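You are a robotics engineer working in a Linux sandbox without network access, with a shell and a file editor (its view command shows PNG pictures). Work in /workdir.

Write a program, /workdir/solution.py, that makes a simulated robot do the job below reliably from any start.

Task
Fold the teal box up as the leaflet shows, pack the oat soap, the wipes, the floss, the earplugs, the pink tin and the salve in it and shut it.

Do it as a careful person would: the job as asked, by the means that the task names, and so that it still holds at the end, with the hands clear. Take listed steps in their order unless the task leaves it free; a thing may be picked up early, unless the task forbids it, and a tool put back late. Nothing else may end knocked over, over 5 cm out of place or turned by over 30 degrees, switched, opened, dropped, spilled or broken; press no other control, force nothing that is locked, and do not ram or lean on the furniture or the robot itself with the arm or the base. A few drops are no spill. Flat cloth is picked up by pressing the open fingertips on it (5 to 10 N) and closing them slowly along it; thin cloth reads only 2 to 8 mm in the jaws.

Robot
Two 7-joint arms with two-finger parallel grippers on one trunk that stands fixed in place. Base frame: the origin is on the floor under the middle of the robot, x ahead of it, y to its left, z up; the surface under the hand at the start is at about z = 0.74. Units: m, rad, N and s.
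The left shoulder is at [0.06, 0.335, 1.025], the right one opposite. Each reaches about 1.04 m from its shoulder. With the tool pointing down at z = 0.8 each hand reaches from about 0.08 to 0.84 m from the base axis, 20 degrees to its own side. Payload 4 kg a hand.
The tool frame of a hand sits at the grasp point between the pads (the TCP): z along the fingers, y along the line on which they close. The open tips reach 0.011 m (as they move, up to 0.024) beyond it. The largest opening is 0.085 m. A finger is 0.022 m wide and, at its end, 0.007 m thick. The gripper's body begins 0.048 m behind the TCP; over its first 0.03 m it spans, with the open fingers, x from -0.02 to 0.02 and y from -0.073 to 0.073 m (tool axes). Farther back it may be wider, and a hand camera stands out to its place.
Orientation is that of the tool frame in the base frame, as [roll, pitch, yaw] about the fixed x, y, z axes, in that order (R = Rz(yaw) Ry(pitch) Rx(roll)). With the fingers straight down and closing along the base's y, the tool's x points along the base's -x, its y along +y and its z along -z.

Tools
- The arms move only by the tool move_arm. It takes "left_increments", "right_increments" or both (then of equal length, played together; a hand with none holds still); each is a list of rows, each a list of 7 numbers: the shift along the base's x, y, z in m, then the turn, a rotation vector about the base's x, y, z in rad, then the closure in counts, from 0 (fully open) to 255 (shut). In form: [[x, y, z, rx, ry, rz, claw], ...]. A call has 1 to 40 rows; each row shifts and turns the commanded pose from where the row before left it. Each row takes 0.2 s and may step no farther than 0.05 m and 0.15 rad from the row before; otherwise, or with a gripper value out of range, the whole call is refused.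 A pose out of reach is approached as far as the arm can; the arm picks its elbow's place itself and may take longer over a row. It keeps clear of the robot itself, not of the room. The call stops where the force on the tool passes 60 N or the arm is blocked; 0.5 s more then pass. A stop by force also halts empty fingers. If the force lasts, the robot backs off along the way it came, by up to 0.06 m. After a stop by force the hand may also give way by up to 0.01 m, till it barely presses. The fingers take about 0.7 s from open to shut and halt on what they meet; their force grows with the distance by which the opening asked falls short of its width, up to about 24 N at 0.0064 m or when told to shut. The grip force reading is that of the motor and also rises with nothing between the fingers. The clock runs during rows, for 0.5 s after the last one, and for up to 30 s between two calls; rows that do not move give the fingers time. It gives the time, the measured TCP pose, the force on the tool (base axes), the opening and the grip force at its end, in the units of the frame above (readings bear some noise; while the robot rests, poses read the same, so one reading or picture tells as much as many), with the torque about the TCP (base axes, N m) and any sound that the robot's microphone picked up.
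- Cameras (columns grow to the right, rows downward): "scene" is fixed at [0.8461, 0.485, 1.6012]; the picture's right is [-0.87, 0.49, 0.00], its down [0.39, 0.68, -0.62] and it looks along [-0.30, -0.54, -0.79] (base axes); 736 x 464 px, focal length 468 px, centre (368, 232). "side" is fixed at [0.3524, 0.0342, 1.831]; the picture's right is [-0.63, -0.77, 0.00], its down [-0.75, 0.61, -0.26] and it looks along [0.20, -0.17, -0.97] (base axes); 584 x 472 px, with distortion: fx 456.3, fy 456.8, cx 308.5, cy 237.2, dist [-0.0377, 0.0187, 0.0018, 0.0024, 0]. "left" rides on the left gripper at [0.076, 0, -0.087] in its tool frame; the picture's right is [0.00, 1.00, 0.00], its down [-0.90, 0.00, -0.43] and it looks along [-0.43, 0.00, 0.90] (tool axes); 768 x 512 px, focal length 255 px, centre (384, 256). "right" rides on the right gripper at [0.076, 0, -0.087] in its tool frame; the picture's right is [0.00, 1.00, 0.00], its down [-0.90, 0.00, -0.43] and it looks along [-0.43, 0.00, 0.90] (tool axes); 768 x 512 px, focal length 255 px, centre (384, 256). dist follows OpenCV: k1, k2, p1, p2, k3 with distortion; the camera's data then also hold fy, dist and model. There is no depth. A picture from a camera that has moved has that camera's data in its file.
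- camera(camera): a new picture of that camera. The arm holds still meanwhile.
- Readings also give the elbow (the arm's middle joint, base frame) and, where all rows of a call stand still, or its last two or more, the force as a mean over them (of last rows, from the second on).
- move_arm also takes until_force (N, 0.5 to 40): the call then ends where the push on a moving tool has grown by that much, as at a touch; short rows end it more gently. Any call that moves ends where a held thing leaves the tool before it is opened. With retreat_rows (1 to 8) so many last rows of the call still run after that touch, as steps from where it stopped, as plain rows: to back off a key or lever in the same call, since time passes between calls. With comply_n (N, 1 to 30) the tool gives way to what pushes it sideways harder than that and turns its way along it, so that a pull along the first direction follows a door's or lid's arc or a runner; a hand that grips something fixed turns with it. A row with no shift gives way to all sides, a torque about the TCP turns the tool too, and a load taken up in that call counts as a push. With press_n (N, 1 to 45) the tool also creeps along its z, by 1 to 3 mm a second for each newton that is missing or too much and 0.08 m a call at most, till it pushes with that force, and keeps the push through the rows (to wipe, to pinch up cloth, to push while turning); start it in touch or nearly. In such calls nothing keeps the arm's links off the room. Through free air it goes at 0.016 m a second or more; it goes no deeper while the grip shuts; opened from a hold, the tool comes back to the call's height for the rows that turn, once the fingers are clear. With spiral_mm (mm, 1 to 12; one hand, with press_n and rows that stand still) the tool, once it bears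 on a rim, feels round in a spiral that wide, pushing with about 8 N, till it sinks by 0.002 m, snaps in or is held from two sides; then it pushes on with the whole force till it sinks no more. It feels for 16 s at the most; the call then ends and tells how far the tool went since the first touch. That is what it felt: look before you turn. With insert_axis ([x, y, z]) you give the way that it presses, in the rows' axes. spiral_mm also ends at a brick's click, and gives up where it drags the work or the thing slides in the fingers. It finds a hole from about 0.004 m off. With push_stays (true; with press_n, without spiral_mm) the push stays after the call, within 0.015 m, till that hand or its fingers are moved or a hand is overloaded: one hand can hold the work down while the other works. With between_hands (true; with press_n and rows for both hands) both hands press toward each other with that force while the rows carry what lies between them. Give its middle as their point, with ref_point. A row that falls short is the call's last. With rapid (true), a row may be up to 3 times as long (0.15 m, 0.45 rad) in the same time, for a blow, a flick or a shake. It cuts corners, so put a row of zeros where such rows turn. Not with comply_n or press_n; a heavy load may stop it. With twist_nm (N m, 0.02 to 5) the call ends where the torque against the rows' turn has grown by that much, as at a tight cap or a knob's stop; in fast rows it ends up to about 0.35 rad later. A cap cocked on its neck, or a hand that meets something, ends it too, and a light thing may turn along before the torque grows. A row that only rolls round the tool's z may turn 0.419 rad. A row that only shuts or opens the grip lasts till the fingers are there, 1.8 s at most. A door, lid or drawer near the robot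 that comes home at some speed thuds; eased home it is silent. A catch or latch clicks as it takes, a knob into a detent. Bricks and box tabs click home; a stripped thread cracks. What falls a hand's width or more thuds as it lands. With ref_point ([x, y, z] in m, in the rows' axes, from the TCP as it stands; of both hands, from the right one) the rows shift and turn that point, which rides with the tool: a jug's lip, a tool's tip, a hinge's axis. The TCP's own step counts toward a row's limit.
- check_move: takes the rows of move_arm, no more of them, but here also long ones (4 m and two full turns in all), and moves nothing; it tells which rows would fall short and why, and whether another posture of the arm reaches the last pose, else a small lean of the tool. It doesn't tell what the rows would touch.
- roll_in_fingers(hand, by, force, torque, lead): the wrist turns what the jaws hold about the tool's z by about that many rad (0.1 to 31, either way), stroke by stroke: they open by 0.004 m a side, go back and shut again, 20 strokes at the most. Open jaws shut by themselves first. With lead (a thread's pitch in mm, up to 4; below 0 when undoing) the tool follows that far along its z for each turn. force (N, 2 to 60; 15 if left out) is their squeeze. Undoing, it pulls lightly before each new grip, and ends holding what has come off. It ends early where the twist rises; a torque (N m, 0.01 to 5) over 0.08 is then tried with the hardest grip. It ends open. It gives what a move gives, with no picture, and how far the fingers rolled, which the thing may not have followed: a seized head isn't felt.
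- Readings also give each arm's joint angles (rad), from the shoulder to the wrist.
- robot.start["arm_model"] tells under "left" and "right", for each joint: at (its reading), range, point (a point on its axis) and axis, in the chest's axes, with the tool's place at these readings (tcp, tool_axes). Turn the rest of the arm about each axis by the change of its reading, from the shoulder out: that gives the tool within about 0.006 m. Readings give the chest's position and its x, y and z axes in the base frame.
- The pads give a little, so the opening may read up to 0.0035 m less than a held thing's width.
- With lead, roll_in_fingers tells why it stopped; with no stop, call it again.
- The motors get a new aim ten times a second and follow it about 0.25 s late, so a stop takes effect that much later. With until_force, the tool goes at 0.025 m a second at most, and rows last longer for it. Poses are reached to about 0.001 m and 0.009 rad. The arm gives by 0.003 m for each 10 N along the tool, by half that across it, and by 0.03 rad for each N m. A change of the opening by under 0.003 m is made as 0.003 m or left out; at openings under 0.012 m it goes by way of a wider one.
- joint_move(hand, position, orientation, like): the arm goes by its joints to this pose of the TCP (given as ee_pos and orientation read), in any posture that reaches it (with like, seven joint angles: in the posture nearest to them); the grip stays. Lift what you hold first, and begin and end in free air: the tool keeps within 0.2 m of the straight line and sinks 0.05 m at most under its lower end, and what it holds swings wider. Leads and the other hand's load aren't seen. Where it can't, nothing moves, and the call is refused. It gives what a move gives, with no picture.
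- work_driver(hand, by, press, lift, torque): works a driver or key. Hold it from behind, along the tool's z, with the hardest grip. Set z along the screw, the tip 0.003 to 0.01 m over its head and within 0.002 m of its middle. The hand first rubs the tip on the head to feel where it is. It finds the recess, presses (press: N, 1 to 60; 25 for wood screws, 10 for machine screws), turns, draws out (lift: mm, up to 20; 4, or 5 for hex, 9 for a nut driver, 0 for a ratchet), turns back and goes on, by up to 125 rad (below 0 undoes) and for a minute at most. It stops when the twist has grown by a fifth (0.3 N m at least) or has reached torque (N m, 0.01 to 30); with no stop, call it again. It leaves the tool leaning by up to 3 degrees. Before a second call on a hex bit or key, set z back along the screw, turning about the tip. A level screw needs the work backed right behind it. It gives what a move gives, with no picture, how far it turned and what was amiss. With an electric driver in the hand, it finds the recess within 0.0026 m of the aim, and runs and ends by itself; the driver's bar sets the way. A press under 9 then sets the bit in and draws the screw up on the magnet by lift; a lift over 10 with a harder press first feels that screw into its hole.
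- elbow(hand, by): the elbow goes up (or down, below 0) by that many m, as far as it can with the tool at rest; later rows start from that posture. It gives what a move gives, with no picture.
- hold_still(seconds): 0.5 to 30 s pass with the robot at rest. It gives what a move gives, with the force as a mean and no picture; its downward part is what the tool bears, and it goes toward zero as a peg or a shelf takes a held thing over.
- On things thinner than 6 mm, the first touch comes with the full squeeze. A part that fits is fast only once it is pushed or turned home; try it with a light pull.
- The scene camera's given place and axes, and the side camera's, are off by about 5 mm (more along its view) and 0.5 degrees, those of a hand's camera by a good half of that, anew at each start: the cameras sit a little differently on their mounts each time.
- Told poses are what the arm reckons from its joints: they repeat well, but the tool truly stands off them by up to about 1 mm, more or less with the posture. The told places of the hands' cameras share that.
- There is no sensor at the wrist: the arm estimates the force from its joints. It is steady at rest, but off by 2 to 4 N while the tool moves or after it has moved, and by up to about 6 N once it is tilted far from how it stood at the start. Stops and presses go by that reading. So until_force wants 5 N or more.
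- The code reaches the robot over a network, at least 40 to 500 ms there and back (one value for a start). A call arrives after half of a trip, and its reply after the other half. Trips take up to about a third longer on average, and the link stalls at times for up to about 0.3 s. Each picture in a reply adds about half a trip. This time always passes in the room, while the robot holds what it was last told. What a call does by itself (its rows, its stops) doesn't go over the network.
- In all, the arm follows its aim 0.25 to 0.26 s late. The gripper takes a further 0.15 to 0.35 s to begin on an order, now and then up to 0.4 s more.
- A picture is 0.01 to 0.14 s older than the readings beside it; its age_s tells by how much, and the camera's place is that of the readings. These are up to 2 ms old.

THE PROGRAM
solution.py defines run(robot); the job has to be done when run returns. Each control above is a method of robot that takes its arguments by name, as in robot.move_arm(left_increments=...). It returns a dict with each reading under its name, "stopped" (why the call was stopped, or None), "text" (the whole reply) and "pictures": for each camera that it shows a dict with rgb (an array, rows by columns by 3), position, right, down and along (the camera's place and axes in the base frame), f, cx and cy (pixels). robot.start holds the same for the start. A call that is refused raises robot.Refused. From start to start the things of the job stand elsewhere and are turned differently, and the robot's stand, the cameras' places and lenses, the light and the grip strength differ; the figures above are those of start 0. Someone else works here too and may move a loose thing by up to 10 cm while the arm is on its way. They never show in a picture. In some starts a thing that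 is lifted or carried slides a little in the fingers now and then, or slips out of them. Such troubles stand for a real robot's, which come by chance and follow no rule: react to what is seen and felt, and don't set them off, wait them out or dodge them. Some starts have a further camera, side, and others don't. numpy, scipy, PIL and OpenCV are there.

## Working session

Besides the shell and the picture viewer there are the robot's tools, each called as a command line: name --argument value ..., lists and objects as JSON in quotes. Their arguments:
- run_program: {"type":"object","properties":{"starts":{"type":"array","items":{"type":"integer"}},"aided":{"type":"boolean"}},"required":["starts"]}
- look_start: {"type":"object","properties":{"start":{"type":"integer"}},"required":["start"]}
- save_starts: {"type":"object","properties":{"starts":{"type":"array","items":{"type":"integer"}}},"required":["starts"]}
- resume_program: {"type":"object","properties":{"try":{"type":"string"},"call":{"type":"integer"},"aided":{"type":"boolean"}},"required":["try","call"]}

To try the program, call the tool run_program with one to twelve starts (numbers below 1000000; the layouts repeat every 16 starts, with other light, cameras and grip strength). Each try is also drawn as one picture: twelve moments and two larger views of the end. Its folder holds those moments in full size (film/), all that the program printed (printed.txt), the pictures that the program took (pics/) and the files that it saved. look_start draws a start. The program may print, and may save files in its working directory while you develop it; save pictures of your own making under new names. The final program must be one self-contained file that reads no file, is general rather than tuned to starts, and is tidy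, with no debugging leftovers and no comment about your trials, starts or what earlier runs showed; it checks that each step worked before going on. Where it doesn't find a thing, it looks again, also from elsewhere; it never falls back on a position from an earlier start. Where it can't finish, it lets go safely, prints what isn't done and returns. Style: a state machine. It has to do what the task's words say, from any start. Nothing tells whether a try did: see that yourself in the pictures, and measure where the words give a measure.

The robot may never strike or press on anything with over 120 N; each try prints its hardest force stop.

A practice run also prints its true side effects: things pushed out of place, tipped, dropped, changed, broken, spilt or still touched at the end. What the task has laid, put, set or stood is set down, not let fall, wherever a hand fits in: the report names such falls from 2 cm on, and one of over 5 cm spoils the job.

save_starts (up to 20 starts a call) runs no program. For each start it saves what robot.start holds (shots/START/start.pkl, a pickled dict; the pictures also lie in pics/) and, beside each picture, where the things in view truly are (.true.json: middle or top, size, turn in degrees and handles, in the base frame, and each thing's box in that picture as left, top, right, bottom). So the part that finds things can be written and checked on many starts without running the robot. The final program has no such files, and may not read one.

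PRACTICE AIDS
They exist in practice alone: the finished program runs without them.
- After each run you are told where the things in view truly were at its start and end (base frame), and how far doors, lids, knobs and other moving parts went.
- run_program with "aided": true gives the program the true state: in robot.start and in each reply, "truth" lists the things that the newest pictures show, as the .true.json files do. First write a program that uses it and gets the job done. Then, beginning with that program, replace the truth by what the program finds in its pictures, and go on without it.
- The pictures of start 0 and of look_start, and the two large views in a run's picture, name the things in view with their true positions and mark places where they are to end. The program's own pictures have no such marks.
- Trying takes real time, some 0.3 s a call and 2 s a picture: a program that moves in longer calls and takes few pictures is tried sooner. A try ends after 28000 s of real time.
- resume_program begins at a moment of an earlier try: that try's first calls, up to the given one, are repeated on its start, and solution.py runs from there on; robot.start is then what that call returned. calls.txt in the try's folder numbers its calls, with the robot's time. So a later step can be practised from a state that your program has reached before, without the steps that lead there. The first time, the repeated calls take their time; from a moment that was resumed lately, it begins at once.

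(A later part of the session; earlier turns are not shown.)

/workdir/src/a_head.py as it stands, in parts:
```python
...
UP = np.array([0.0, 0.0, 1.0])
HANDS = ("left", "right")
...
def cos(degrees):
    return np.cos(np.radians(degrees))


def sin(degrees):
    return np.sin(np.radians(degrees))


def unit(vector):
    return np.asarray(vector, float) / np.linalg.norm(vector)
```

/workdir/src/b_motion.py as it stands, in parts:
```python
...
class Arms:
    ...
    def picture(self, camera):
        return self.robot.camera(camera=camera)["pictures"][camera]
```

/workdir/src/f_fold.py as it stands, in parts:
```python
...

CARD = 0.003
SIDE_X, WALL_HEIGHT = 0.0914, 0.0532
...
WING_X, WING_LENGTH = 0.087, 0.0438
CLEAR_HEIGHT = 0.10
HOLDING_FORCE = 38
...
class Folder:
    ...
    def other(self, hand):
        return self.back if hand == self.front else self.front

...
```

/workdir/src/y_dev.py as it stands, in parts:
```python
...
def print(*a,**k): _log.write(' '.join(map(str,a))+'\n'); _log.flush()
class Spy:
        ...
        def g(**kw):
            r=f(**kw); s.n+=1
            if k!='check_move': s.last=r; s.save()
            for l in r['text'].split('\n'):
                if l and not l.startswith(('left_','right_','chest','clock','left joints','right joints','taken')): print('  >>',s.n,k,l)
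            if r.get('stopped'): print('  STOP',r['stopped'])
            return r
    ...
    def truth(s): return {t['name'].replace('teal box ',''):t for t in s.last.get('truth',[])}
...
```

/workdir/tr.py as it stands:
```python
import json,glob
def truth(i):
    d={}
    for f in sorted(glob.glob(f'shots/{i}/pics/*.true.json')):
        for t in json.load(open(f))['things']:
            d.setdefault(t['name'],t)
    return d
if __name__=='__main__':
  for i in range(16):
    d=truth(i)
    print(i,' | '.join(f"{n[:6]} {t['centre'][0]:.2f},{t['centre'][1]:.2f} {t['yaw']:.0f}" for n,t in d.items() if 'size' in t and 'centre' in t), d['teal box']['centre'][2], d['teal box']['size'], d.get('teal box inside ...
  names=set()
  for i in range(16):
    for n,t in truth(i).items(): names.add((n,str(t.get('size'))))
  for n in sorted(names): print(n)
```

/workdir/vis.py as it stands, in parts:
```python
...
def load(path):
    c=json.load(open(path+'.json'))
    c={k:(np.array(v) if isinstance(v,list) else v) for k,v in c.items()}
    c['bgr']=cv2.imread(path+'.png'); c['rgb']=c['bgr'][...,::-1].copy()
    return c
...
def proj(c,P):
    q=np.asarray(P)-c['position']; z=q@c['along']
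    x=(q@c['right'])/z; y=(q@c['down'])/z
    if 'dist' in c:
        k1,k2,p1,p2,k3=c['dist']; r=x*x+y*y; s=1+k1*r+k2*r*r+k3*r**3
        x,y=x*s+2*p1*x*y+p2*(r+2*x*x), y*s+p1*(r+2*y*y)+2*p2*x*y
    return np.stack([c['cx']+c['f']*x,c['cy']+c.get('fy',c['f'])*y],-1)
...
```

View /workdir/v/a.png

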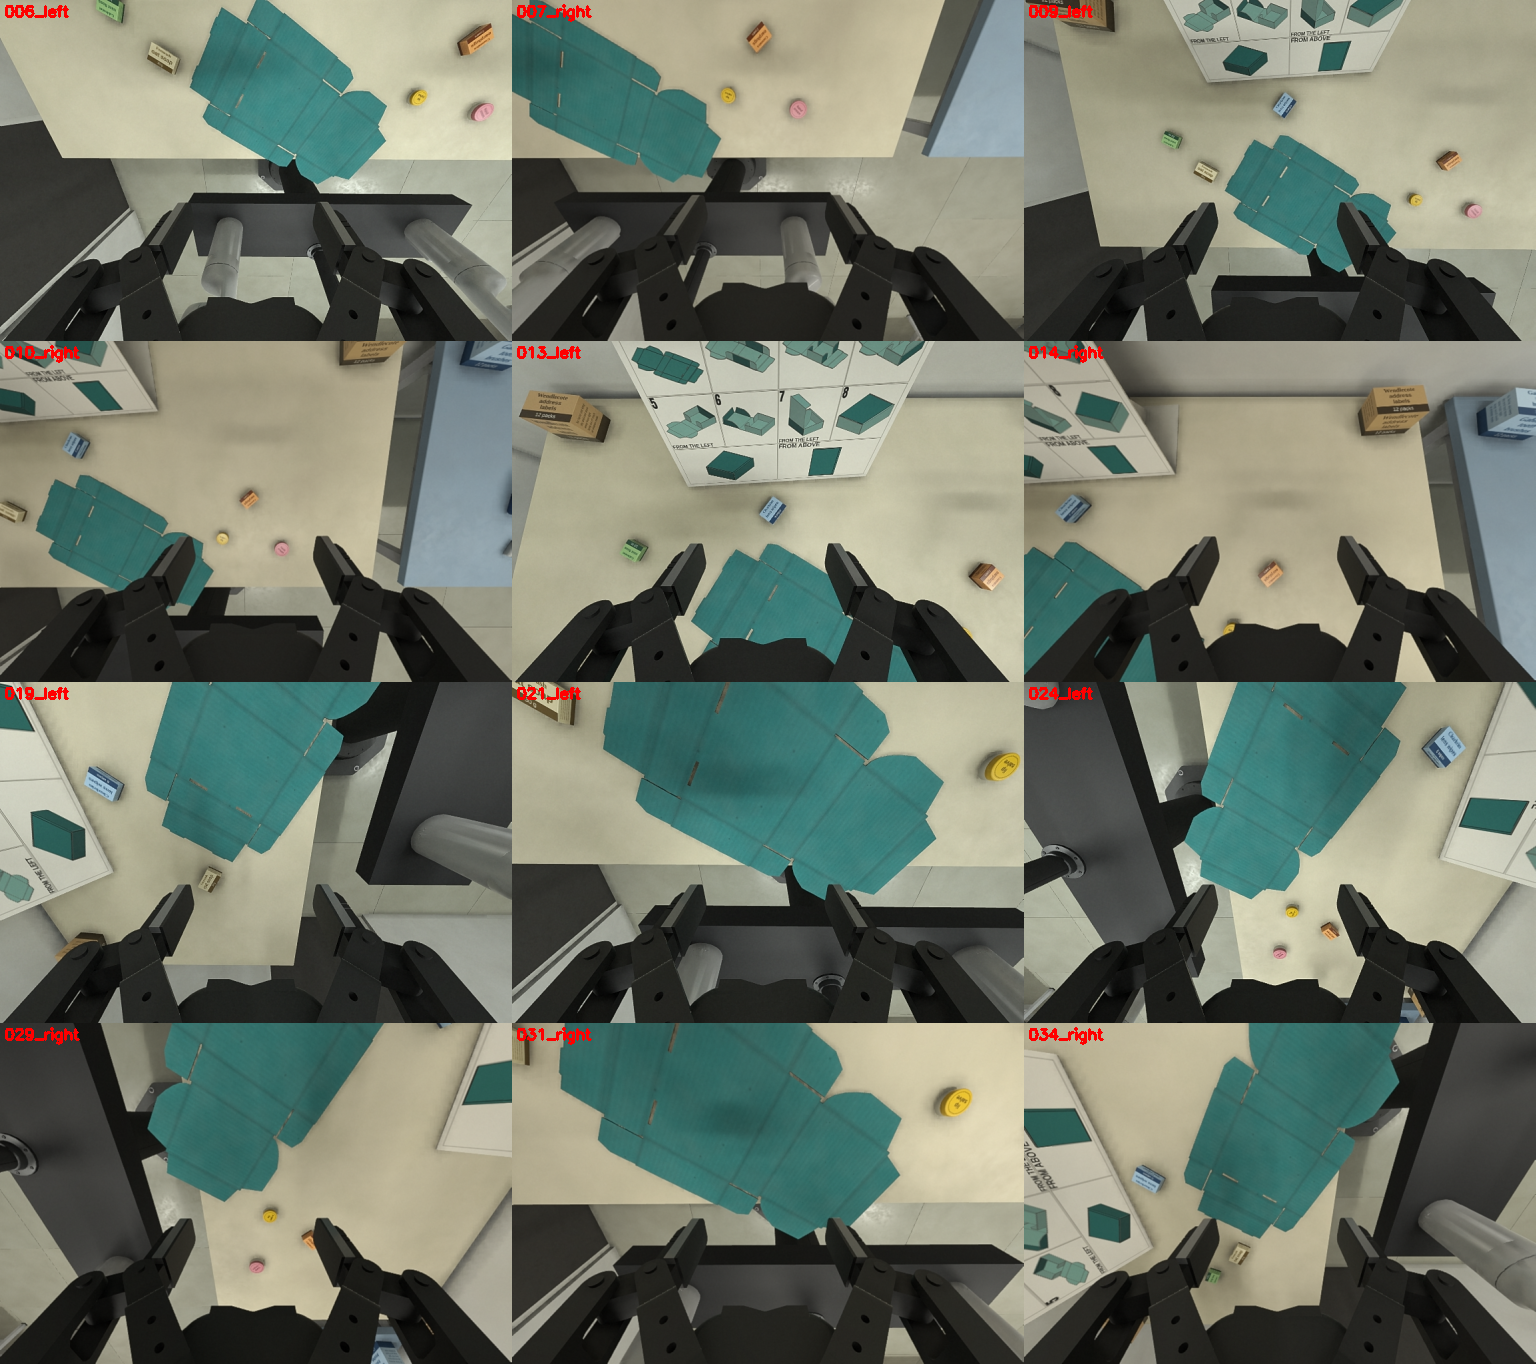

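```bash
cd /workdir && python3 - <<'E'
import cv2,numpy as np,glob
rows=[]
for s in (1,6,8,12):
    fs=sorted(glob.glob(f'runs/039_start{s}/pics/*.png'))[-12:]
    a=[cv2.resize(cv2.imread(f)[60:240,264:504],(256,192)) for f in fs[0::2]]
    b=[cv2.resize(cv2.imread(f)[170:350,264:504],(256,192)) for f in fs[1::2]]
    rows+= [np.hstack(a),np.hstack(b)]
cv2.imwrite('v/a.png',np.vstack(rows))
E
```

```text
(no output)
```

View /workdir/v/a.png

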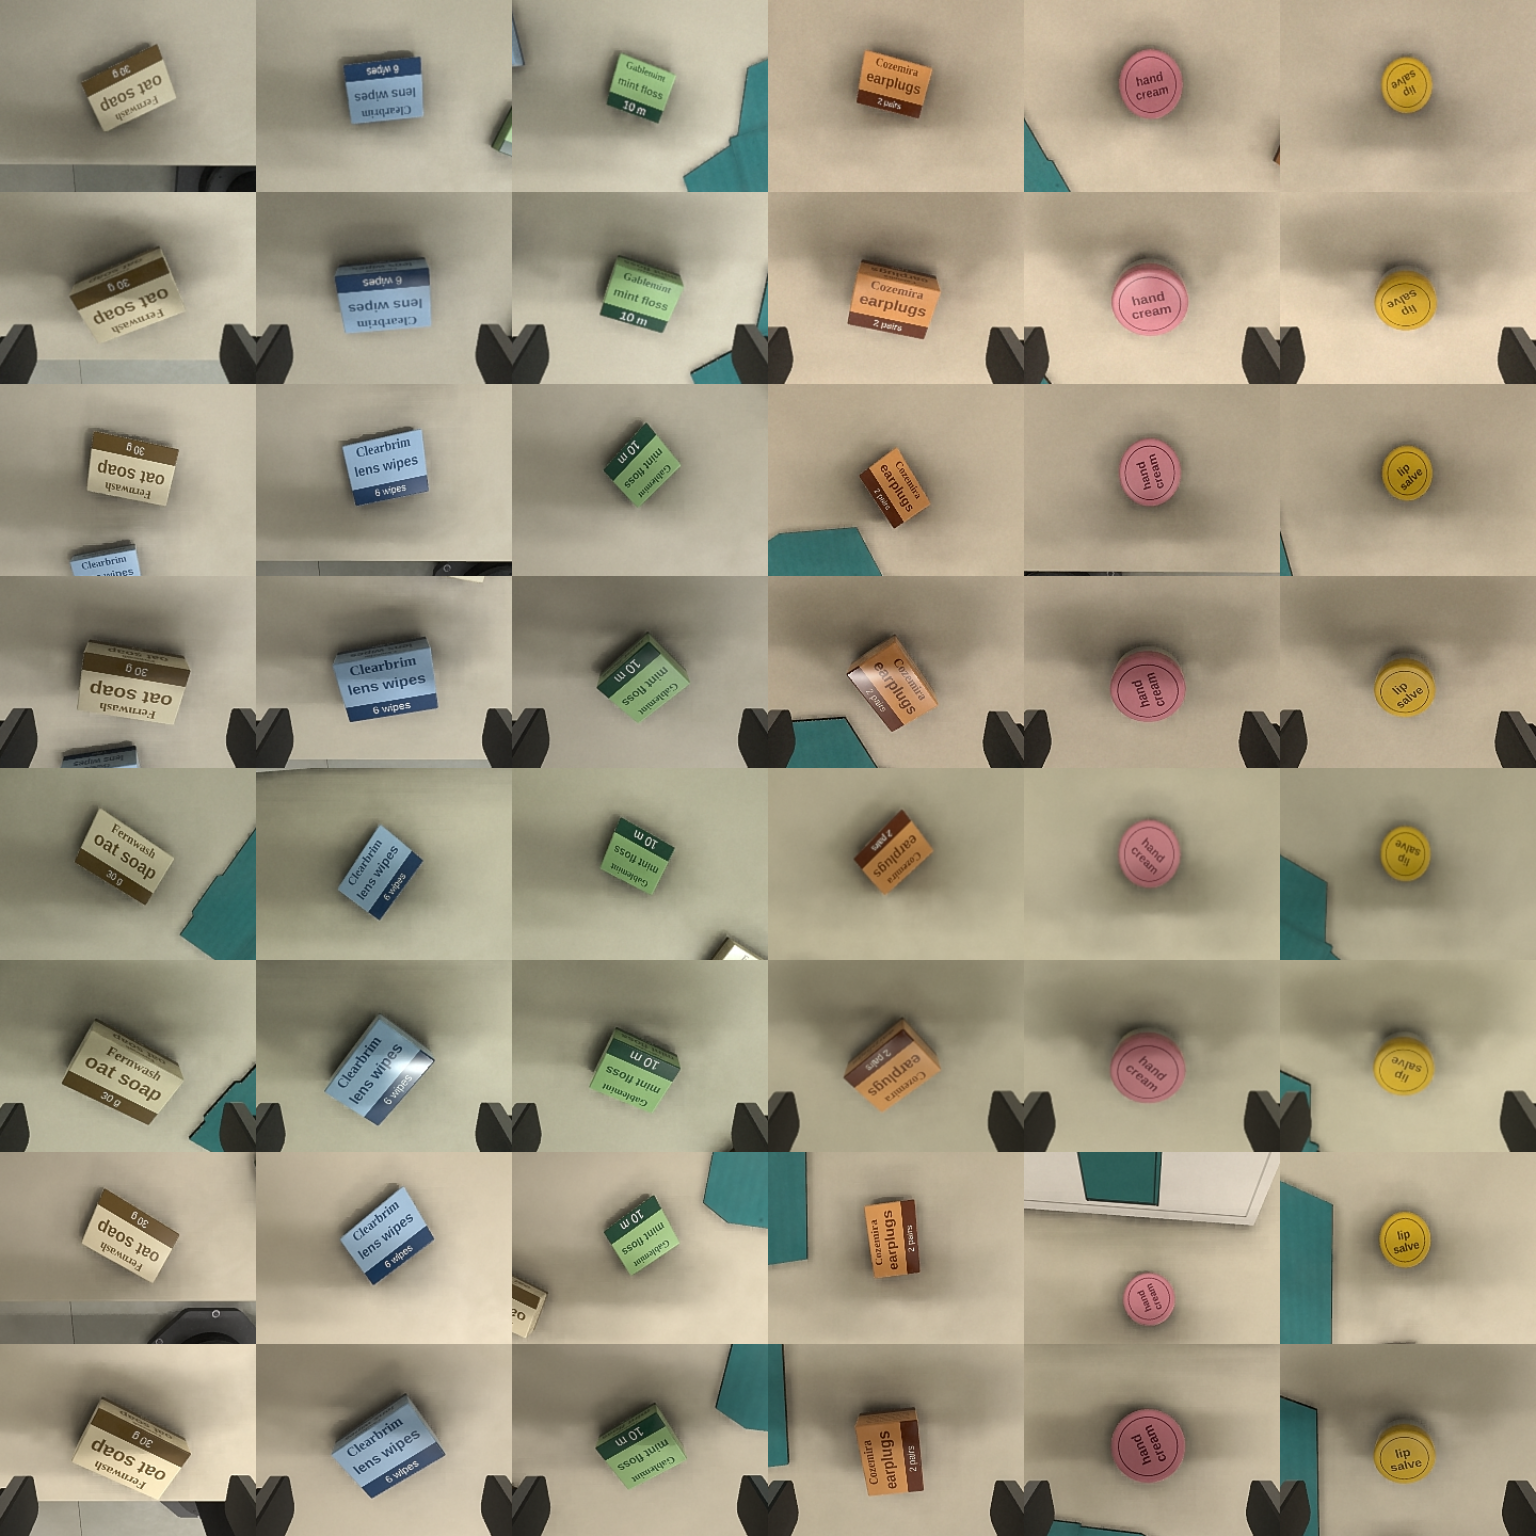

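```bash
cd /workdir && cat > cs.py <<'E'
import cv2,numpy as np,glob
from vis import *; from tr import truth
np.set_printoptions(precision=2,suppress=True)
def tint(rgb):
    l=np.log(cv2.GaussianBlur(rgb.astype(np.float32),(0,0),.8)+8)
    t=np.dstack([l.mean(2),l[...,0]-l[...,1],l[...,2]-l[...,1]])
    top=t[:280].reshape(-1,3); ok=(top[:,1]>-.15)&(top[:,1]<.3)&(top[:,2]>-.45)&(top[:,2]<0); top=top[ok]
    top=top[top[:,0]>=np.median(top[:,0])]
    return t-np.median(top,0),np.median(top,0)
from collections import defaultdict
D=defaultdict(list)
for f in sorted(glob.glob('runs/039*/pics/*[t].png')):
    s=int(f.split('start')[1].split('/')[0]); T=truth(s); c=load(f[:-4]); t,w=tint(c['rgb']); D['table'].append(w)
    for n,v in T.items():
        if n in('oat soap','wipes','floss','earplugs','pink tin','salve','teal box'):
            y=np.radians(v['yaw']); g=np.mgrid[-.33:.34:.03,-.4:.41:.03].reshape(2,-1).T*v['size'][:2]*(1 if n not in('pink tin','salve') else .8)
            P=np.c_[g@np.array([[np.cos(y),np.sin(y)],[-np.sin(y),np.cos(y)]])+v['centre'][:2],np.full(len(g),.74+v['size'][2])]
            if ((P-c['position'])@c['along']).min()<.05: continue
            uv=proj(c,P).round().astype(int)
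            if uv.min()<0 or uv[:,0].max()>767 or uv[:,1].max()>285: continue
            px=t[uv[:,1],uv[:,0]]; o=np.argsort(px[:,0]); k=len(o)
            D[n+' light'].append(np.median(px[o[k//2:]],0)); D[n+' dark'].append(np.median(px[o[:k//5]],0))
for n,v in sorted(D.items()): v=np.array(v); print(f'{n:16}',len(v),np.median(v,0),np.percentile(v,5,0),np.percentile(v,95,0))
E
python3 cs.py
```

```text
earplugs dark    25 [-0.69  0.38 -0.32] [-1.2   0.15 -0.47] [-0.15  0.51 -0.02]
earplugs light   25 [-0.23  0.27 -0.3 ] [-0.46  0.06 -0.39] [ 0.06  0.3  -0.03]
floss dark       21 [-0.86 -0.37 -0.14] [-1.16 -0.51 -0.21] [-0.48 -0.26 -0.07]
floss light      21 [-0.18 -0.24 -0.23] [-0.37 -0.25 -0.27] [ 0.   -0.21 -0.18]
oat soap dark    19 [-0.78  0.13 -0.28] [-1.01  0.05 -0.44] [-0.35  0.17 -0.15]
oat soap light   19 [ 0.02  0.02 -0.06] [-0.22  0.01 -0.07] [ 0.16  0.02 -0.04]
pink tin dark    27 [-0.45  0.43  0.2 ] [-0.62  0.27  0.17] [-0.1   0.48  0.22]
pink tin light   27 [-0.17  0.35  0.18] [-0.29  0.21  0.15] [0.07 0.37 0.19]
salve dark       26 [-0.62  0.16 -1.  ] [-0.99 -0.01 -1.39] [ 0.03  0.19 -0.08]
salve light      26 [-0.32  0.13 -0.95] [-0.63 -0.03 -1.25] [0.13 0.15 0.06]
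table            104 [ 5.25  0.04 -0.14] [ 5.12  0.01 -0.17] [ 5.34  0.08 -0.07]
teal box dark    34 [-0.69 -0.71  0.11] [-0.97 -0.73  0.06] [-0.58 -0.69  0.12]
teal box light   34 [-0.6  -0.69  0.12] [-0.74 -0.7   0.06] [-0.51 -0.67  0.12]
wipes dark       24 [-0.81 -0.31  0.37] [-1.14 -0.45  0.31] [-0.6  -0.25  0.45]
wipes light      24 [-0.11 -0.2   0.24] [-0.24 -0.21  0.23] [ 0.04 -0.19  0.24]
```

```bash
cd /workdir && cat > src/c_blank.py <<'E'

# ---------------------------------------------------------------- the box and the things

TABLE_Z = 0.74

# The blank in its own frame: the origin in the middle of the box's floor, y toward the lid.
CARD = 0.003
SIDE_X, WALL_HEIGHT = 0.0914, 0.0532
EAR_Y = 0.0734
FRONT_Y, RIM_WIDTH, INNER_HEIGHT = -0.0768, 0.0069, 0.0521
BACK_Y, LID_Y, FLAP_Y = 0.0765, 0.1297, 0.2725
FLAP_LENGTH = 0.0448
WING_X, WING_LENGTH = 0.087, 0.0438
RIM_Y, RIM_Z = -0.0733, 0.0562

# The free edges of the flat blank's parts on its +x half; the card lies to the left of each line.
OUTLINE = {
    "front wall": [(0, -0.1886), (0.034, -0.1886), (0.035, -0.1916), (0.066, -0.1916), (0.067, -0.1886),
                   (0.086, -0.1886), (0.089, -0.1365)],
    "front ears": [(0.0948, -0.1333), (0.1326, -0.1333), (0.1425, -0.1136), (0.1425, -0.0742)],
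    "sides": [(0.1446, -0.0742), (0.1446, 0.0742)],
    "back ears": [(0.1425, 0.0742), (0.1425, 0.1136), (0.1326, 0.1333), (0.105, 0.1333)],
    "wings": [(0.1095, 0.1487), (0.1212, 0.1667), (0.1308, 0.1859), (0.1308, 0.2483), (0.087, 0.2654)],
    "lid flap": [(0.081, 0.2725), (0.069, 0.3173), (0, 0.3173)],
}
# The upper edges of the standing walls, as they show from above the box.
WALL_TOPS = [[(0, -0.0783), (0.085, -0.0783)], [(0.0899, -0.065), (0.0899, 0.065)]]


@dataclass(frozen=True)
class Thing:
    """A thing to pack: its size, its colours as View.tint gives them, and its place in the box."""
    name: str
    size: tuple
    round: bool
    colours: tuple
    slot: tuple


THINGS = (
    Thing("oat soap", (0.056, 0.036, 0.020), False, ((-0.75, 0.14, -0.30),), (0.045, -0.021)),
    Thing("wipes", (0.052, 0.038, 0.018), False, ((-0.11, -0.20, 0.24), (-0.85, -0.33, 0.39)), (0.0, 0.029)),
    Thing("floss", (0.040, 0.034, 0.017), False, ((-0.18, -0.24, -0.23), (-0.9, -0.39, -0.14)), (0.053, 0.029)),
    Thing("earplugs", (0.044, 0.032, 0.020), False, ((-0.23, 0.27, -0.30), (-0.9, 0.44, -0.30)), (-0.012, -0.021)),
    Thing("pink tin", (0.042, 0.042, 0.018), True, ((-0.2, 0.35, 0.18),), (-0.054, 0.029)),
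    Thing("salve", (0.034, 0.034, 0.018), True, ((-0.35, 0.13, -0.9),), (-0.058, -0.021)),
)
TEAL = (-0.6, -0.69, 0.12)
OTHER_COLOURS = (TEAL, (-0.35, -0.35, 0.06), (-0.2, 0.0, 0.0), (-0.3, -0.03, 0.12), (-1.6, -0.03, 0.08))
E
cat > src/d_vision.py <<'E'

# ---------------------------------------------------------------- vision

CLEAR_ROWS = 270
MOUNT_SPREAD = np.array([0.003] * 3 + [0.006] * 3)


class View:
    """A hand camera's picture. mount holds the shift and the turn by which that camera sits off its told place."""

    def __init__(self, picture, mount):
        self.mount = mount
        self.told_place = np.array(picture["position"])
        self.told_axes = np.array([picture[name] for name in ("right", "down", "along")]).T
        self.focal, self.centre = picture["f"], np.array([picture["cx"], picture["cy"]]) - 0.5
        rgb = cv2.GaussianBlur(picture["rgb"].astype(np.float32), (0, 0), 0.7)
        red, green, blue = np.log(rgb + 8).transpose(2, 0, 1)
        tint = np.dstack([(red + green + blue) / 3, red - green, blue - green])
        pale = tint[:CLEAR_ROWS].reshape(-1, 3)
        pale = pale[np.argsort(np.hypot(pale[:, 1] - 0.05, pale[:, 2] + 0.2) - 0.3 * pale[:, 0])[:len(pale) // 5]]
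        self.tint = tint - np.median(pale, axis=0)  # brightness, redness and blueness against the table's
        self.greenness = rgb[..., 1] - rgb[..., 0] * np.exp(-np.median(pale[:, 1]))
        self.teal = (np.hypot(self.tint[..., 1] - TEAL[1], self.tint[..., 2] - TEAL[2]) < 0.3).astype(np.float32)

    def camera(self, mount=None):
        mount = self.mount if mount is None else mount
        return self.told_place + self.told_axes @ mount[:3], self.told_axes @ Rotation.from_rotvec(mount[3:]).as_matrix()

    def pixels(self, points):
        place, axes = self.camera()
        seen = (points - place) @ axes
        return self.centre + self.focal * seen[..., :2] / np.maximum(seen[..., 2:], 1e-3)

    def points(self, pixels, height, mount=None):
        """Where the rays of these pixels meet a level plane."""
        place, axes = self.camera(mount)
        rays = np.column_stack([(pixels - self.centre) / self.focal, np.ones(len(pixels))]) @ axes.T
        return place + rays * (height - place[2]) / rays[:, 2:]

    def sample(self, image, points):
        """An image's values at a grid of points; NaN where they are out of view or behind the open gripper."""
        pixels = self.pixels(points).astype(np.float32)
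        column, row = pixels[..., 0], pixels[..., 1]
        values = cv2.remap(image, column, row, cv2.INTER_LINEAR, borderMode=cv2.BORDER_REPLICATE)
        aside = np.abs(column - self.centre[0])
        values[(row < 1) | (aside > self.centre[0] - 1) | (row > np.where(aside < 80, 400, CLEAR_ROWS + 15))] = np.nan
        return values


def grid(centre, half, step, height):
    """Points of a level rectangle round a centre; x grows along its rows' first index, y along the second."""
    counts = np.ceil(np.broadcast_to(half, 2) / step).astype(int)
    x, y = np.meshgrid(*[c + step * np.arange(-n, n + 1) for c, n in zip(centre[:2], counts)], indexing="ij")
    return np.dstack([x, y, np.full_like(x, height)])


def turned(points, degrees):
    return np.asarray(points)[..., :2] @ np.array([[cos(degrees), sin(degrees)], [-sin(degrees), cos(degrees)]])


def best_place(points, margin, yaws, probes):
    """Slides a template over a grid. probes(yaw) lists its (map, offset) pairs, whose values are summed.

    Gives the best sum, its place and its yaw.
    """
    step = points[1, 0, 0] - points[0, 0, 0]
    border = int(np.ceil(margin / step))
    rows, columns = np.array(points.shape[:2]) - 2 * border
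    best = (-np.inf, None, None)
    for yaw in yaws:
        total = np.zeros((rows, columns), np.float32)
        for image, offset in probes(yaw):
            row, column = border + np.round(offset / step).astype(int)
            total += image[row:row + rows, column:column + columns]
        row, column = np.unravel_index(total.argmax(), total.shape)
        if total[row, column] > best[0]:
            best = (float(total[row, column]), points[row + border, column + border], yaw)
    return best


class Edges:
    """Level edges of the card, alike on both its halves, as points with outward normals."""

    def __init__(self, lines, height):
        points, normals = [], []
        for line in np.array([pair for line in lines for pair in zip(line, line[1:])]):
            length, way = np.linalg.norm(line[1] - line[0]), unit(line[1] - line[0])
            for along in np.arange(0.004, length - 0.003, 0.005):
                points.append(line[0] + along * way)
                normals.append((way[1], -way[0]))
        self.points = np.vstack([points, np.multiply(points, (-1, 1))])
        self.normals = np.vstack([normals, np.multiply(normals, (-1, 1))])
        self.height = TABLE_Z + height

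    def search(self, views, centre, span, yaws):
        """The rough pose (x, y, yaw) at which these edges part teal from other colours best."""
        margin = np.linalg.norm(self.points, axis=1).max() + 0.01
        points = grid(centre, margin + np.asarray(span), 0.005, self.height)
        seen = np.array([view.sample(view.teal, points) - 0.5 for view in views])
        inside = cv2.blur(np.nansum(seen, axis=0) / np.maximum(np.isfinite(seen).sum(axis=0), 1), (3, 3))
        inside = inside.astype(np.float32)
        sides = ((inside, self.points - 0.008 * self.normals), (-inside, self.points + 0.008 * self.normals))
        _, place, yaw = best_place(points, margin, yaws, lambda yaw: [
            (image, offset) for image, offsets in sides for offset in turned(offsets[::2], yaw)])
        return np.array([place[0], place[1], yaw])

    def trace(self, view, pose, reach):
        """Finds these edges in a view, within reach of where the pose puts them: their indices and pixels."""
        steps = np.linspace(-1.5 * reach, 1.5 * reach, 61)
        places, normals = pose[:2] + turned(self.points, pose[2]), turned(self.normals, pose[2])
        across = places[:, None] + normals[:, None] * steps[:, None]
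        across = np.dstack([across, np.full(across.shape[:2], self.height)])
        greenness, teal = view.sample(view.greenness, across), view.sample(view.teal, across)
        found, offsets = [], []
        for index in np.flatnonzero(np.isfinite(greenness).all(axis=1)):
            fall = -np.gradient(greenness[index])
            peak = 10 + np.argmax(fall[10:-10])
            if teal[index, :peak - 5].mean() > 0.5 > teal[index, peak + 6:].mean():
                weights = np.clip(fall - fall[peak] / 3, 0, None) * (np.abs(np.arange(61) - peak) <= 10)
                found.append(index)
                offsets.append(weights @ steps / weights.sum())
        found = np.array(found, int)
        hits = places[found] + normals[found] * np.array(offsets)[:, None]
        return found, view.pixels(np.column_stack([hits, np.full(len(hits), self.height)]))

    def misses(self, view, found, pixels, pose, mount=None):
        hits = view.points(pixels, self.height, mount)[:, :2]
        return np.sum((turned(hits - pose[:2], -pose[2]) - self.points[found]) * self.normals[found], axis=1)

    def fit(self, views, pose, mounts=()):
        """Refines a pose, and with it the given camera mounts. Gives the pose and the share of the edges seen there."""
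        def mount_of(view, values):
            return next((values[3 + 6 * i:9 + 6 * i] for i, mount in enumerate(mounts) if mount is view.mount), None)

        for reach in (0.014, 0.007, 0.005):
            traces = [self.trace(view, pose, reach) for view in views]

            def residuals(values):
                misses = [self.misses(view, *trace, values[:3], mount_of(view, values)) for view, trace in zip(views, traces)]
                drift = (values[:3] - pose) * (10, 10, 0.03)
                return np.concatenate([np.concatenate(misses) / (reach / 8), drift,
                                       (values[3:].reshape(-1, 6) / MOUNT_SPREAD).ravel()])

            values = least_squares(residuals, np.concatenate([pose, *mounts]), loss="cauchy", x_scale="jac").x
            pose = values[:3]
            for mount, fitted in zip(mounts, values[3:].reshape(-1, 6)):
                mount[:] = fitted
        agreeing = {index for view, (found, pixels) in zip(views, traces)
                    for index in found[np.abs(self.misses(view, found, pixels, pose)) < 0.0025]}
        return pose, len(agreeing) / len(self.points)


def flat_edges(parts):
    return Edges([OUTLINE[part] for part in parts], CARD)
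E
python3 - <<'E'
import re
s=open('/workdir/src/f_fold.py').read()
a=s.index('CARD = 0.003'); b=s.index('CLEAR_HEIGHT')
open('/workdir/src/f_fold.py','w').write(s[:a]+s[b:])
E
cat > lib.py <<'E'
import glob,json,cv2,numpy as np
exec(''.join(open(f).read() for f in sorted(glob.glob('/workdir/src/[a-e]_*.py'))))
from tr import truth
np.set_printoptions(precision=4,suppress=True,linewidth=200)
def pic(f):
    c=json.load(open(f[:-4]+'.json')); c['rgb']=cv2.imread(f)[...,::-1].copy(); return c
def views(run,mounts):
    out=[]
    for f in sorted(glob.glob(run+'/pics/*t.png'),key=lambda f:int(f.split('/')[-1].split('_')[0])):
        h=f.split('_')[-1][:-4]; p=pic(f); v=View(p,mounts[h]); v.hand=h; v.file=f; v.bgr=p['rgb'][...,::-1].copy(); out.append(v)
    return out
E
cat > t1.py <<'E'
from lib import *; import time
E=flat_edges(OUTLINE); R=[]
for s in (1,6,8,12):
    M={h:np.zeros(6) for h in HANDS}; V=views(f'runs/039_start{s}',M); T=truth(s)['teal box']
    t=time.time(); p=E.search(V[2:6],(.55,0),(.2,.3),range(0,360,3)); t1=time.time()
    p1,q=E.fit(V[2:6],p); p2,q2=E.fit(V[8:14],p1,list(M.values()))
    print(s,T['centre'],T['yaw']%360,p,p1,round(q,2),p2,round(q2,2),round(t1-t,1),round(time.time()-t1,1)); print('  ',M)
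    for v in V[:14]:
        pp,q=E.fit([v],p2); f,px=E.trace(v,p2,.005); m=E.misses(v,f,px,p2)
        print('     ',v.hand,((pp-p2)*[1000,1000,1]).round(2),round(q,2),len(f),(np.median(m)*1000).round(2),(np.median(abs(m))*1000).round(2)) if s==8 else 0
        if v in V[8:14]: R+=list(zip(f,m))
R=np.array(R); n=len(E.points)//2
for i in range(n):
    m=R[R[:,0]%n==i,1]; print(f'({E.points[i,0]:.3f},{E.points[i,1]:.3f}) {np.median(m)*1000:.1f}',end='; ')
E
python3 t1.py
```

```text
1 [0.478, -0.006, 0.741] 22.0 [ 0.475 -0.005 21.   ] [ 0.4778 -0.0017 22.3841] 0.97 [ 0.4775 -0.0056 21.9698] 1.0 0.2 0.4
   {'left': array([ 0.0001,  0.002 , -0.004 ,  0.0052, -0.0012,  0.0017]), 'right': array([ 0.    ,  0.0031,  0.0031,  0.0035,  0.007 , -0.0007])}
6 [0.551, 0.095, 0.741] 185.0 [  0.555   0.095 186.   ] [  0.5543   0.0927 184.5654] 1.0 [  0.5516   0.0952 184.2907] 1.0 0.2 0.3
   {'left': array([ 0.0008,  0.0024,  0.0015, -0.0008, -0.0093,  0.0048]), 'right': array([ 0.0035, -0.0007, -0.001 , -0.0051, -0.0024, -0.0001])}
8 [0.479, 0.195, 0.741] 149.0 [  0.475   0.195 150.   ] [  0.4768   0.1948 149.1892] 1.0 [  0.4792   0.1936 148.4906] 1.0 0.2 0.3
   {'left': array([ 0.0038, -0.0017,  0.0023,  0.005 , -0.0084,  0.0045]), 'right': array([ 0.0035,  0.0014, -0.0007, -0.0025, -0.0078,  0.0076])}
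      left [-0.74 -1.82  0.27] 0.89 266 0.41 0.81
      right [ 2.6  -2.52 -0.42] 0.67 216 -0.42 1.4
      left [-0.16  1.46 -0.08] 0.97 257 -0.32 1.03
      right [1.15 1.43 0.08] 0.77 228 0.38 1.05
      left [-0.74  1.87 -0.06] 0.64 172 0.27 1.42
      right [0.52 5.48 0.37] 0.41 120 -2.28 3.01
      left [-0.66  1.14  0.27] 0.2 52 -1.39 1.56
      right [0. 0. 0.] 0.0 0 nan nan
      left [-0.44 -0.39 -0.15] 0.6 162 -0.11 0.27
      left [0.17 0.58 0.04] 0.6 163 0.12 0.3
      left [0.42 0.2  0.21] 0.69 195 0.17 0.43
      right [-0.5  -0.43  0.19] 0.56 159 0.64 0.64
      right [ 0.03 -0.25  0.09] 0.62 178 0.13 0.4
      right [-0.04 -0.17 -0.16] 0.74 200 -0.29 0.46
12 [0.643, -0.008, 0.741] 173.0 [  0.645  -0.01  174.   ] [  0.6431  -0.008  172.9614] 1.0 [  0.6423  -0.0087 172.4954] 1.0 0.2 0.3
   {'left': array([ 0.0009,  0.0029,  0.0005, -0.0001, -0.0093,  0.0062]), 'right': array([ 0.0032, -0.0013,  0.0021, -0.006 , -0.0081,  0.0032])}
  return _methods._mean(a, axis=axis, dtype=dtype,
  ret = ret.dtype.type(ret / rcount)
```

```bash
cd /workdir && sed -i 's/"wings": .*/"wings": [(0.1105, 0.1487), (0.1222, 0.1667), (0.1318, 0.1859), (0.1318, 0.2483), (0.088, 0.2654)],/; s/"lid flap": .*/"lid flap": [(0.082, 0.2725), (0.07, 0.3173), (0, 0.3173)],/' src/c_blank.py && cat >> lib.py <<'E'
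def true_pose(T):
    """box pose from all listed pivots (flat blank)"""
    b=T['teal box']; L={'front wall':(0,-.1032),'wall top':(0,-.1330),'inner wall':(0,-.1630),'back wall':(0,.1031),'lid':(0,.2011),'lid flap':(0,.2949),'right side':(.118,0),'left side':(-.118,0)}
    P=[(0,0)];Q=[b['centre'][:2]]
    for n,p in L.items():
        if 'teal box '+n in T: P.append(p);Q.append(T['teal box '+n]['centre'][:2])
    P=np.array(P);Q=np.array(Q)
    return least_squares(lambda v:(v[:2]+turned(P,v[2])-Q).ravel(),[*b['centre'][:2],b['yaw']%360]).x
E
cat > t1.py <<'E'
from lib import *; import time,warnings; warnings.simplefilter('ignore')
E=flat_edges(OUTLINE)
for s in (1,6,8,12):
    tp=true_pose(truth(s)); print(s,tp)
    for name,idx in (('survey',range(2,6)),('cal',range(8,14)),('surv+cal',[2,3,4,5,*range(8,14)]),('all',range(14)),('start+surv',range(6)),('left',[2,4,8,9,10]),('right',[3,5,11,12,13])):
        M={h:np.zeros(6) for h in HANDS}; V=views(f'runs/039_start{s}',M); W=[V[i] for i in idx]
        p,q=E.fit(W,tp,list(M.values()))
        m=np.concatenate([E.misses(v,*E.trace(v,p,.005),p) for v in W])
        print(f'  {name:10}',((p-tp)*[1000,1000,1]).round(2),(np.median(abs(m))*1000).round(2),(M['left']*1000).round(1),(M['right']*1000).round(1))
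E
python3 t1.py; cat runs/039_start8/pics/019_left.json; grep -o 'age_s.*' runs/039_start8/pics/*.json | cut -d' ' -f2 | tr '\n' ' '
```

```text
1 [ 0.4782 -0.0063 21.9701]
  survey     [ -2.29 417.03   0.02] 0.29 [-420.1   -0.1   -4.     1.5    4.8    1.3] [-412.7    2.8   -0.7   -0.7    3.2   -1.2]
  cal        [-0.77  0.73 -0.13] 0.31 [ 0.2  2.1 -4.1  5.4 -1.8  2.4] [-0.5  2.4  2.5  1.6  6.6  2.7]
  surv+cal   [-0.93  1.   -0.1 ] 0.52 [ 0.1  2.5 -4.3  7.2 -2.2  2.3] [2.5 2.1 2.4 0.6 0.3 0.1]
  all        [-0.9   1.02 -0.13] 0.56 [-0.3  2.8 -3.9  7.7 -0.9  1.9] [ 2.5  1.5  2.4 -0.7 -0.2 -0. ]
  start+surv [-1.73  2.42  0.03] 0.4 [-6.6  2.  -2.7  4.   6.8  2.2] [ 2.8  0.1  1.2 -3.4  0.6 -2.8]
  left       [-0.35 -0.11 -0.02] 0.41 [-0.8  2.3 -4.1  6.9  1.3  1.3] [0. 0. 0. 0. 0. 0.]
  right      [-1.17  1.89 -0.16] 0.36 [ 0.  0.  0.  0. -0.  0.] [ 2.7  1.5  2.2 -1.3 -0.9  0.4]
6 [  0.5513   0.0953 184.7969]
  survey     [ 1.9  -3.6   0.09] 0.39 [ 0.2  0.3 -0.1 -2.6  1.5 -2.6] [ 9.  -2.4 -0.1 -0.8 -1.5 -9.3]
  cal        [ 0.27 -0.24 -0.37] 0.24 [ 0.1  2.1  1.4 -1.8 -6.4  3.3] [ 2.8 -0.1 -1.  -4.  -0.6  0.1]
  surv+cal   [-0.09 -0.39 -0.04] 0.42 [-1.7  1.7  1.1 -3.   0.  -1.2] [ 3.   0.7 -0.6 -1.3  1.8 -5.1]
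  all        [ 0.03 -0.41 -0.07] 0.44 [-1.9  1.1  1.  -3.9  0.3 -0.3] [ 2.6  0.3 -0.9 -1.8  2.5 -4.5]
  start+surv [ 0.08  0.08 -0.05] 0.41 [-5.1 -1.4  1.6 -8.3  4.9  1.2] [ 3.1  1.5 -1.   1.1  2.2 -5.5]
  left       [ 0.28 -1.2   0.1 ] 0.26 [-2.   1.   0.9 -4.5  2.1 -2.7] [0. 0. 0. 0. 0. 0.]
  right      [-0.49  0.26 -0.  ] 0.36 [ 0.  0.  0. -0. -0.  0.] [ 3.3  0.6 -0.6 -1.7  1.2 -6.4]
8 [  0.4788   0.1949 148.7796]
  survey     [-4.13  2.08  0.03] 0.36 [-0.2  0.8  2.2  1.1 -3.3 -0.4] [ 0.5  3.5  1.8 -2.9 -4.6  2.3]
  cal        [ 0.36 -1.45 -0.38] 0.31 [ 2.6 -2.7  1.6  2.3 -6.   6.2] [ 2.8  1.7 -0.8 -2.  -6.3  8.9]
  surv+cal   [ 0.02 -1.25 -0.08] 0.4 [ 1.5 -2.3  1.5  3.2 -0.9  1.7] [ 1.7  2.4 -0.6  0.4 -1.3  5.2]
  all        [ 0.07 -1.39 -0.11] 0.41 [ 1.2 -2.6  1.5  2.9 -0.1  2.5] [ 1.   1.9 -1.4 -1.3  0.4  6.2]
  start+surv [-0.06 -1.23 -0.14] 0.37 [ 1.5 -3.6  1.3  1.  -0.5  3. ] [ 1.6  2.  -1.8 -1.5 -0.1  5.5]
  left       [ 0.38 -1.1   0.04] 0.38 [ 1.8 -2.5  1.4  3.2 -0.8  0.1] [0. 0. 0. 0. 0. 0.]
  right      [-0.39 -1.46 -0.05] 0.4 [ 0. -0.  0. -0.  0. -0.] [ 1.6  2.5 -0.6  0.2 -0.8  4.8]
12 [  0.6432  -0.0082 172.7489]
  survey     [ 4.99 -0.87  0.06] 0.27 [-0.7  0.9 -2.3  5.5 -5.   2. ] [ 0.8 -1.7  0.3  8.   0.6  0.6]
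  cal        [-0.8  -0.57 -0.25] 0.2 [ 0.2  1.6 -0.1 -3.3 -7.6  6.5] [ 2.4 -0.7  2.1 -4.6 -6.7  4.7]
  surv+cal   [-1.12 -0.64 -0.03] 0.32 [-1.   2.2  0.2 -2.2 -3.3  3.8] [ 1.6  1.2  2.5  1.2 -2.9  1.6]
  all        [-1.1  -0.77 -0.03] 0.41 [-1.   1.8 -0.1 -2.7 -3.4  4.3] [ 1.3  0.6  2.1 -0.3 -1.8  1.9]
  start+surv [-0.91 -1.28 -0.09] 0.41 [-1.1 -0.3 -0.9 -6.1 -3.5  5.6] [0.2 2.6 1.  3.4 1.3 3.6]
  left       [-0.75 -0.54  0.  ] 0.3 [-0.8  1.7 -0.1 -2.7 -3.6  3.3] [0. 0. 0. 0. 0. 0.]
  right      [-1.51 -0.66  0.05] 0.33 [-0.  0.  0.  0.  0.  0.] [ 1.6  1.4  2.6  1.5 -2.4  0.5]
{"position": [0.4478, 0.2061, 1.0984], "right": [-1.0, -0.0043, -0.006], "down": [-0.0064, 0.9014, 0.4331], "along": [0.0035, 0.4331, -0.9014], "f": 255.0, "cx": 384.0, "cy": 256.0, "age_s": 0.082}0.094} 0.07} 0.092} 0.075} 0.085} 0.081} 0.08} 0.089} 0.088} 0.087} 0.082} 0.084} 0.073} 0.074} 0.096} 0.065} 0.086} 0.075} 0.088} 0.094} 0.09} 0.085} 0.096} 0.079} 0.074} 0.09} 0.08} 0.069} 
```

```bash
cd /workdir && python3 - <<'E'
s=open('src/d_vision.py').read()
a=s.index("            def residuals(values):"); b=s.index("            pose = values[:3]")
s=s[:a]+'''            def residuals(values):
                misses = np.concatenate([self.misses(view, *trace, values[:3], mount_of(view, values))
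                                         for view, trace in zip(views, traces)]) / (reach / 6)
                return np.concatenate([0.3 * np.sign(misses) * np.sqrt(np.log1p(misses ** 2)),
                                       (values[:3] - pose) * (10, 10, 0.03),
                                       (values[3:].reshape(-1, 6) / MOUNT_SPREAD).ravel()])

            values = least_squares(residuals, np.concatenate([pose, *mounts]), x_scale="jac").x
'''+s[b:]
s+='''

@dataclass(frozen=True)
class Sighting:
    """Where a thing lies: its middle, the way of its length, its length, width and height, and how sure that is."""
    place: np.ndarray
    yaw: float
    size: tuple
    score: float


def own_colour(tint, thing):
    """1 where a thing's colours are the nearest known ones, -1 for those of another thing, else 0."""
    palette = [(colour, 0) for colour in OTHER_COLOURS]
    palette += [(colour, 1 if other is thing else -1) for other in THINGS for colour in other.colours]
    distances = [np.sum(((tint - colour) * (0.3, 1, 1)) ** 2, axis=2) for colour, _ in palette]
    return np.float32([value for _, value in palette])[np.argmin(np.nan_to_num(distances), axis=0)]


def fit_thing(view, thing, size, near, floor):
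    """Fits the outline of a thing's top, and that of its foot where it shows, to the sharp edges near a place."""
    points = grid(near, 0.065, 0.001, floor + size[2])
    tint = view.sample(view.tint, points)
    colour = own_colour(tint, thing)
    camera = view.camera()[0]
    foot = (camera - near)[:2] * size[2] / (camera[2] - floor)
    slope_x, slope_y = np.nan_to_num(np.gradient(tint * (1, 2, 2), axis=(0, 1))) * np.linalg.norm(camera - near) / 0.2
    support = {}
    for angle in range(0, 180, 5):
        across, along = (np.linalg.norm(slope_x * cos(a) + slope_y * sin(a), axis=2) for a in (angle, angle + 90))
        support[angle] = np.tanh(np.clip(across - 1.5 * along, 0, None) / 0.06).astype(np.float32)

    disc = thing.round and size[0] == size[1]
    if disc:
        normals = np.arange(0, 360, 10)
        outline = size[0] / 2 * np.column_stack([cos(normals), sin(normals)])
    else:
        normals = np.repeat((0, 90, 180, 270), 9)
        outline = np.vstack([turned([(1, t) for t in np.linspace(-0.88, 0.88, 9)], a) for a in (0, 90, 180, 270)])
        outline *= np.divide(size[:2], 2)

    def probes(yaw):
        for point, normal in zip(turned(outline, yaw), normals + yaw):
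            edge = support[int(round(normal / 5)) * 5 % 180]
            shows = foot @ (cos(normal), sin(normal)) > 0.002
            yield from [(edge / 2, point), (edge / 2, point + foot)] if shows else [(edge, point)]
            yield from [(colour / 4, 0.8 * point), (colour / 4, 0.4 * point)]

    score, place, yaw = best_place(points, 0.045, [0] if disc else np.arange(0, 180, 3), probes)
    return Sighting(place - UP * size[2] / 2, yaw, size, score / len(outline))


def sight_thing(view, thing, near, span, floor=TABLE_Z, allowed=None, sizes=None):
    """The best sighting of a thing within span of a place, or None. allowed tells where it may lie."""
    points = grid(near, np.add(span, 0.02), 0.002, floor + thing.size[2])
    colour = own_colour(view.sample(view.tint, points), thing)
    response = cv2.blur(colour, (19, 19)) - 1.5 * cv2.blur(np.maximum(colour, 0), (49, 49))
    if allowed:
        response *= allowed(points)
    sightings = []
    for _ in range(3):
        row, column = np.unravel_index(response.argmax(), response.shape)
        if response[row, column] < 0.04:
            break
        sightings += [fit_thing(view, thing, size, points[row, column], floor) for size in sizes or [thing.size]]
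        cv2.circle(response, (int(column), int(row)), 20, 0, -1)
    return max(sightings, key=lambda sighting: sighting.score, default=None)
'''
open('src/d_vision.py','w').write(s)
E
cat > t2.py <<'E'
from lib import *; import time,warnings; warnings.simplefilter('ignore')
for s in (1,6,8,12):
    T=truth(s); M={h:np.zeros(6) for h in HANDS}; V=views(f'runs/039_start{s}',M)
    p,q=flat_edges(OUTLINE).fit(V[2:6]+V[8:14],true_pose(T),list(M.values()))
    for k,th in enumerate(THINGS):
        c=np.array(T[th.name]['centre']); o=f'{s} {th.name:9}'; t=time.time()
        def sh(r): return '      none       ' if r is None else f' {r.score:.2f} {(r.place-c)[0]*1e3:5.1f} {(r.place-c)[1]*1e3:5.1f} {(r.yaw-T[th.name]["yaw"]+45)%90-45 if not th.round else 0:3.0f}'
        for v in V[-12:][2*k:2*k+2]: o+=sh(sight_thing(v,th,c,.1))+'|'
        o+='|'
        for v in V[2:6]:
            r=sight_thing(v,th,(.6,0),(.35,.65)); o+=('  none    ' if r is None else f' {r.score:.2f} {np.linalg.norm(r.place-c)*1e3:4.0f}')+'|'
        print(o,round(time.time()-t,1))
E
python3 t2.py
```

```text
Traceback (most recent call last):
  File "/workdir/t2.py", line 11, in <module>
    r=sight_thing(v,th,(.6,0),(.35,.65)); o+=('  none    ' if r is None else f' {r.score:.2f} {np.linalg.norm(r.place-c)*1e3:4.0f}')+'|'
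  File "<string>", line 474, in sight_thing
  File "<string>", line 458, in fit_thing
  File "<string>", line 328, in best_place
ValueError: operands could not be broadcast together with shapes (41,41) (41,40) (41,41) 
```

```bash
cd /workdir && python3 - <<'E'
s=open('src/d_vision.py').read()
s=s.replace('''    points = grid(near, 0.065, 0.001, floor + size[2])
    tint = view.sample(view.tint, points)
    colour = own_colour(tint, thing)
    camera = view.camera()[0]
    foot = (camera - near)[:2] * size[2] / (camera[2] - floor)
''','''    camera = view.camera()[0]
    foot = (camera - near)[:2] * size[2] / (camera[2] - floor)
    margin = np.hypot(*size[:2]) / 2 + np.linalg.norm(foot)
    points = grid(near, margin + 0.022, 0.001, floor + size[2])
    tint = view.sample(view.tint, points)
    colour = own_colour(tint, thing)
''').replace("best_place(points, 0.045,","best_place(points, margin,")
open('src/d_vision.py','w').write(s)
E
python3 t2.py
```

```text
1 oat soap  1.03   1.0   0.0  -1| 0.75   0.0   0.0  -1|| 0.93    1| 1.02    2| 1.16  603| 1.13 1083| 1.9
1 wipes     1.49   0.0   0.0   0| 1.42   0.0   0.0   0|| 1.48    1|  none    | 1.36    1| 1.03   23| 1.0
1 floss     1.44   0.0   0.0   1| 1.29  -1.0   0.0   1|| 1.41    1| 0.99   19| 1.41    2| 0.69  348| 1.3
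1 earplugs  1.46  -1.0   2.0  -1| 1.31  -1.0   2.0   2||  none    | 1.44    2| 0.94    1| 1.32    1| 1.1
1 pink tin  1.50  -1.0   1.0   0| 1.39  -1.0   1.0   0|| 1.43    2| 1.50    0| 1.46    1| 1.50    2| 0.6
1 salve     1.50   0.0   1.0   0| 1.38  -1.0   1.0   0||  none    |  none    |  none    | 1.47    2| 0.5
6 oat soap  1.05  -1.0  -1.0   1| 0.81  -1.0  -1.0   1|| 1.03    0| 0.30   68| 0.89    4| 0.91    2| 1.2
6 wipes     1.47  -1.0   0.0   1| 1.42  -1.0   0.0  -2|| 1.45    1| 0.71 1062| 0.56    9| 0.68 1147| 1.4
6 floss     1.44   0.0   0.0   1| 1.30   0.0  -1.0   1||  none    |  none    | 1.43    2| 0.79  208| 1.2
6 earplugs  1.49  -1.0   0.0   2| 1.03  -1.0   0.0  -1||  none    |  none    | 1.44    1| 1.46    1| 0.8
6 pink tin  1.50  -1.0   0.0   0| 1.37   0.0   1.0   0|| 1.48    2| 1.50    2|  none    | 1.48    4| 0.6
6 salve     1.50  -1.0   0.0   0| 1.16   1.0  -1.0   0||  none    | 1.50    1| 1.44    5| 1.50    2| 0.6
8 oat soap  1.04   1.0   0.0   1| 0.85  -1.0   0.0   1|| 1.12    1|  none    | 1.09  442| 1.07  997| 1.3
8 wipes     1.48   1.0   1.0   1| 1.26   1.0   0.0   1||  none    | 0.70  959| 1.47    1| 1.44    2| 1.3
8 floss     1.44   1.0   1.0  -1| 1.28   0.0   1.0  -1|| 0.97    2|  none    | 1.41    1| 0.79  275| 1.3
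8 earplugs  1.47   0.0  -1.0   1| 1.21   0.0  -1.0   1|| 1.46    2| 1.45    2| 1.40    2| 1.39    1| 1.0
8 pink tin  1.50   0.0  -1.0   0| 1.37   0.0  -1.0   0|| 1.48    4| 1.50    2|  none    | 1.49    3| 0.6
8 salve     1.50   0.0  -1.0   0| 1.36   1.0  -2.0   0|| 1.43    2| 1.50    1|  none    |  none    | 0.5
12 oat soap  1.04  -1.0   0.0   1| 0.80   0.0  -1.0  -2|| 1.02    1| 1.06    1| 0.97    2| 0.62  669| 1.2
12 wipes     1.47  -2.0   0.0   0| 1.33  -2.0   0.0   0|| 0.99    2|  none    | 1.45    2| 1.47    3| 1.0
12 floss     1.43  -1.0   0.0   1| 1.28  -1.0   0.0   1|| 1.44    1| 1.43    2| 0.90    2| 0.73   10| 1.2
12 earplugs  1.46  -1.0   0.0   2| 1.38  -1.0  -1.0  -1||  none    | 1.47    1| 0.96    1|  none    | 0.8
12 pink tin  1.49  -1.0   0.0   0| 1.50  -1.0   0.0   0||  none    |  none    | 1.45    0| 1.48    1| 0.5
12 salve     1.50  -1.0   0.0   0| 1.28   1.0   0.0   0||  none    | 0.83    5| 1.40    1| 1.50    1| 0.6
```

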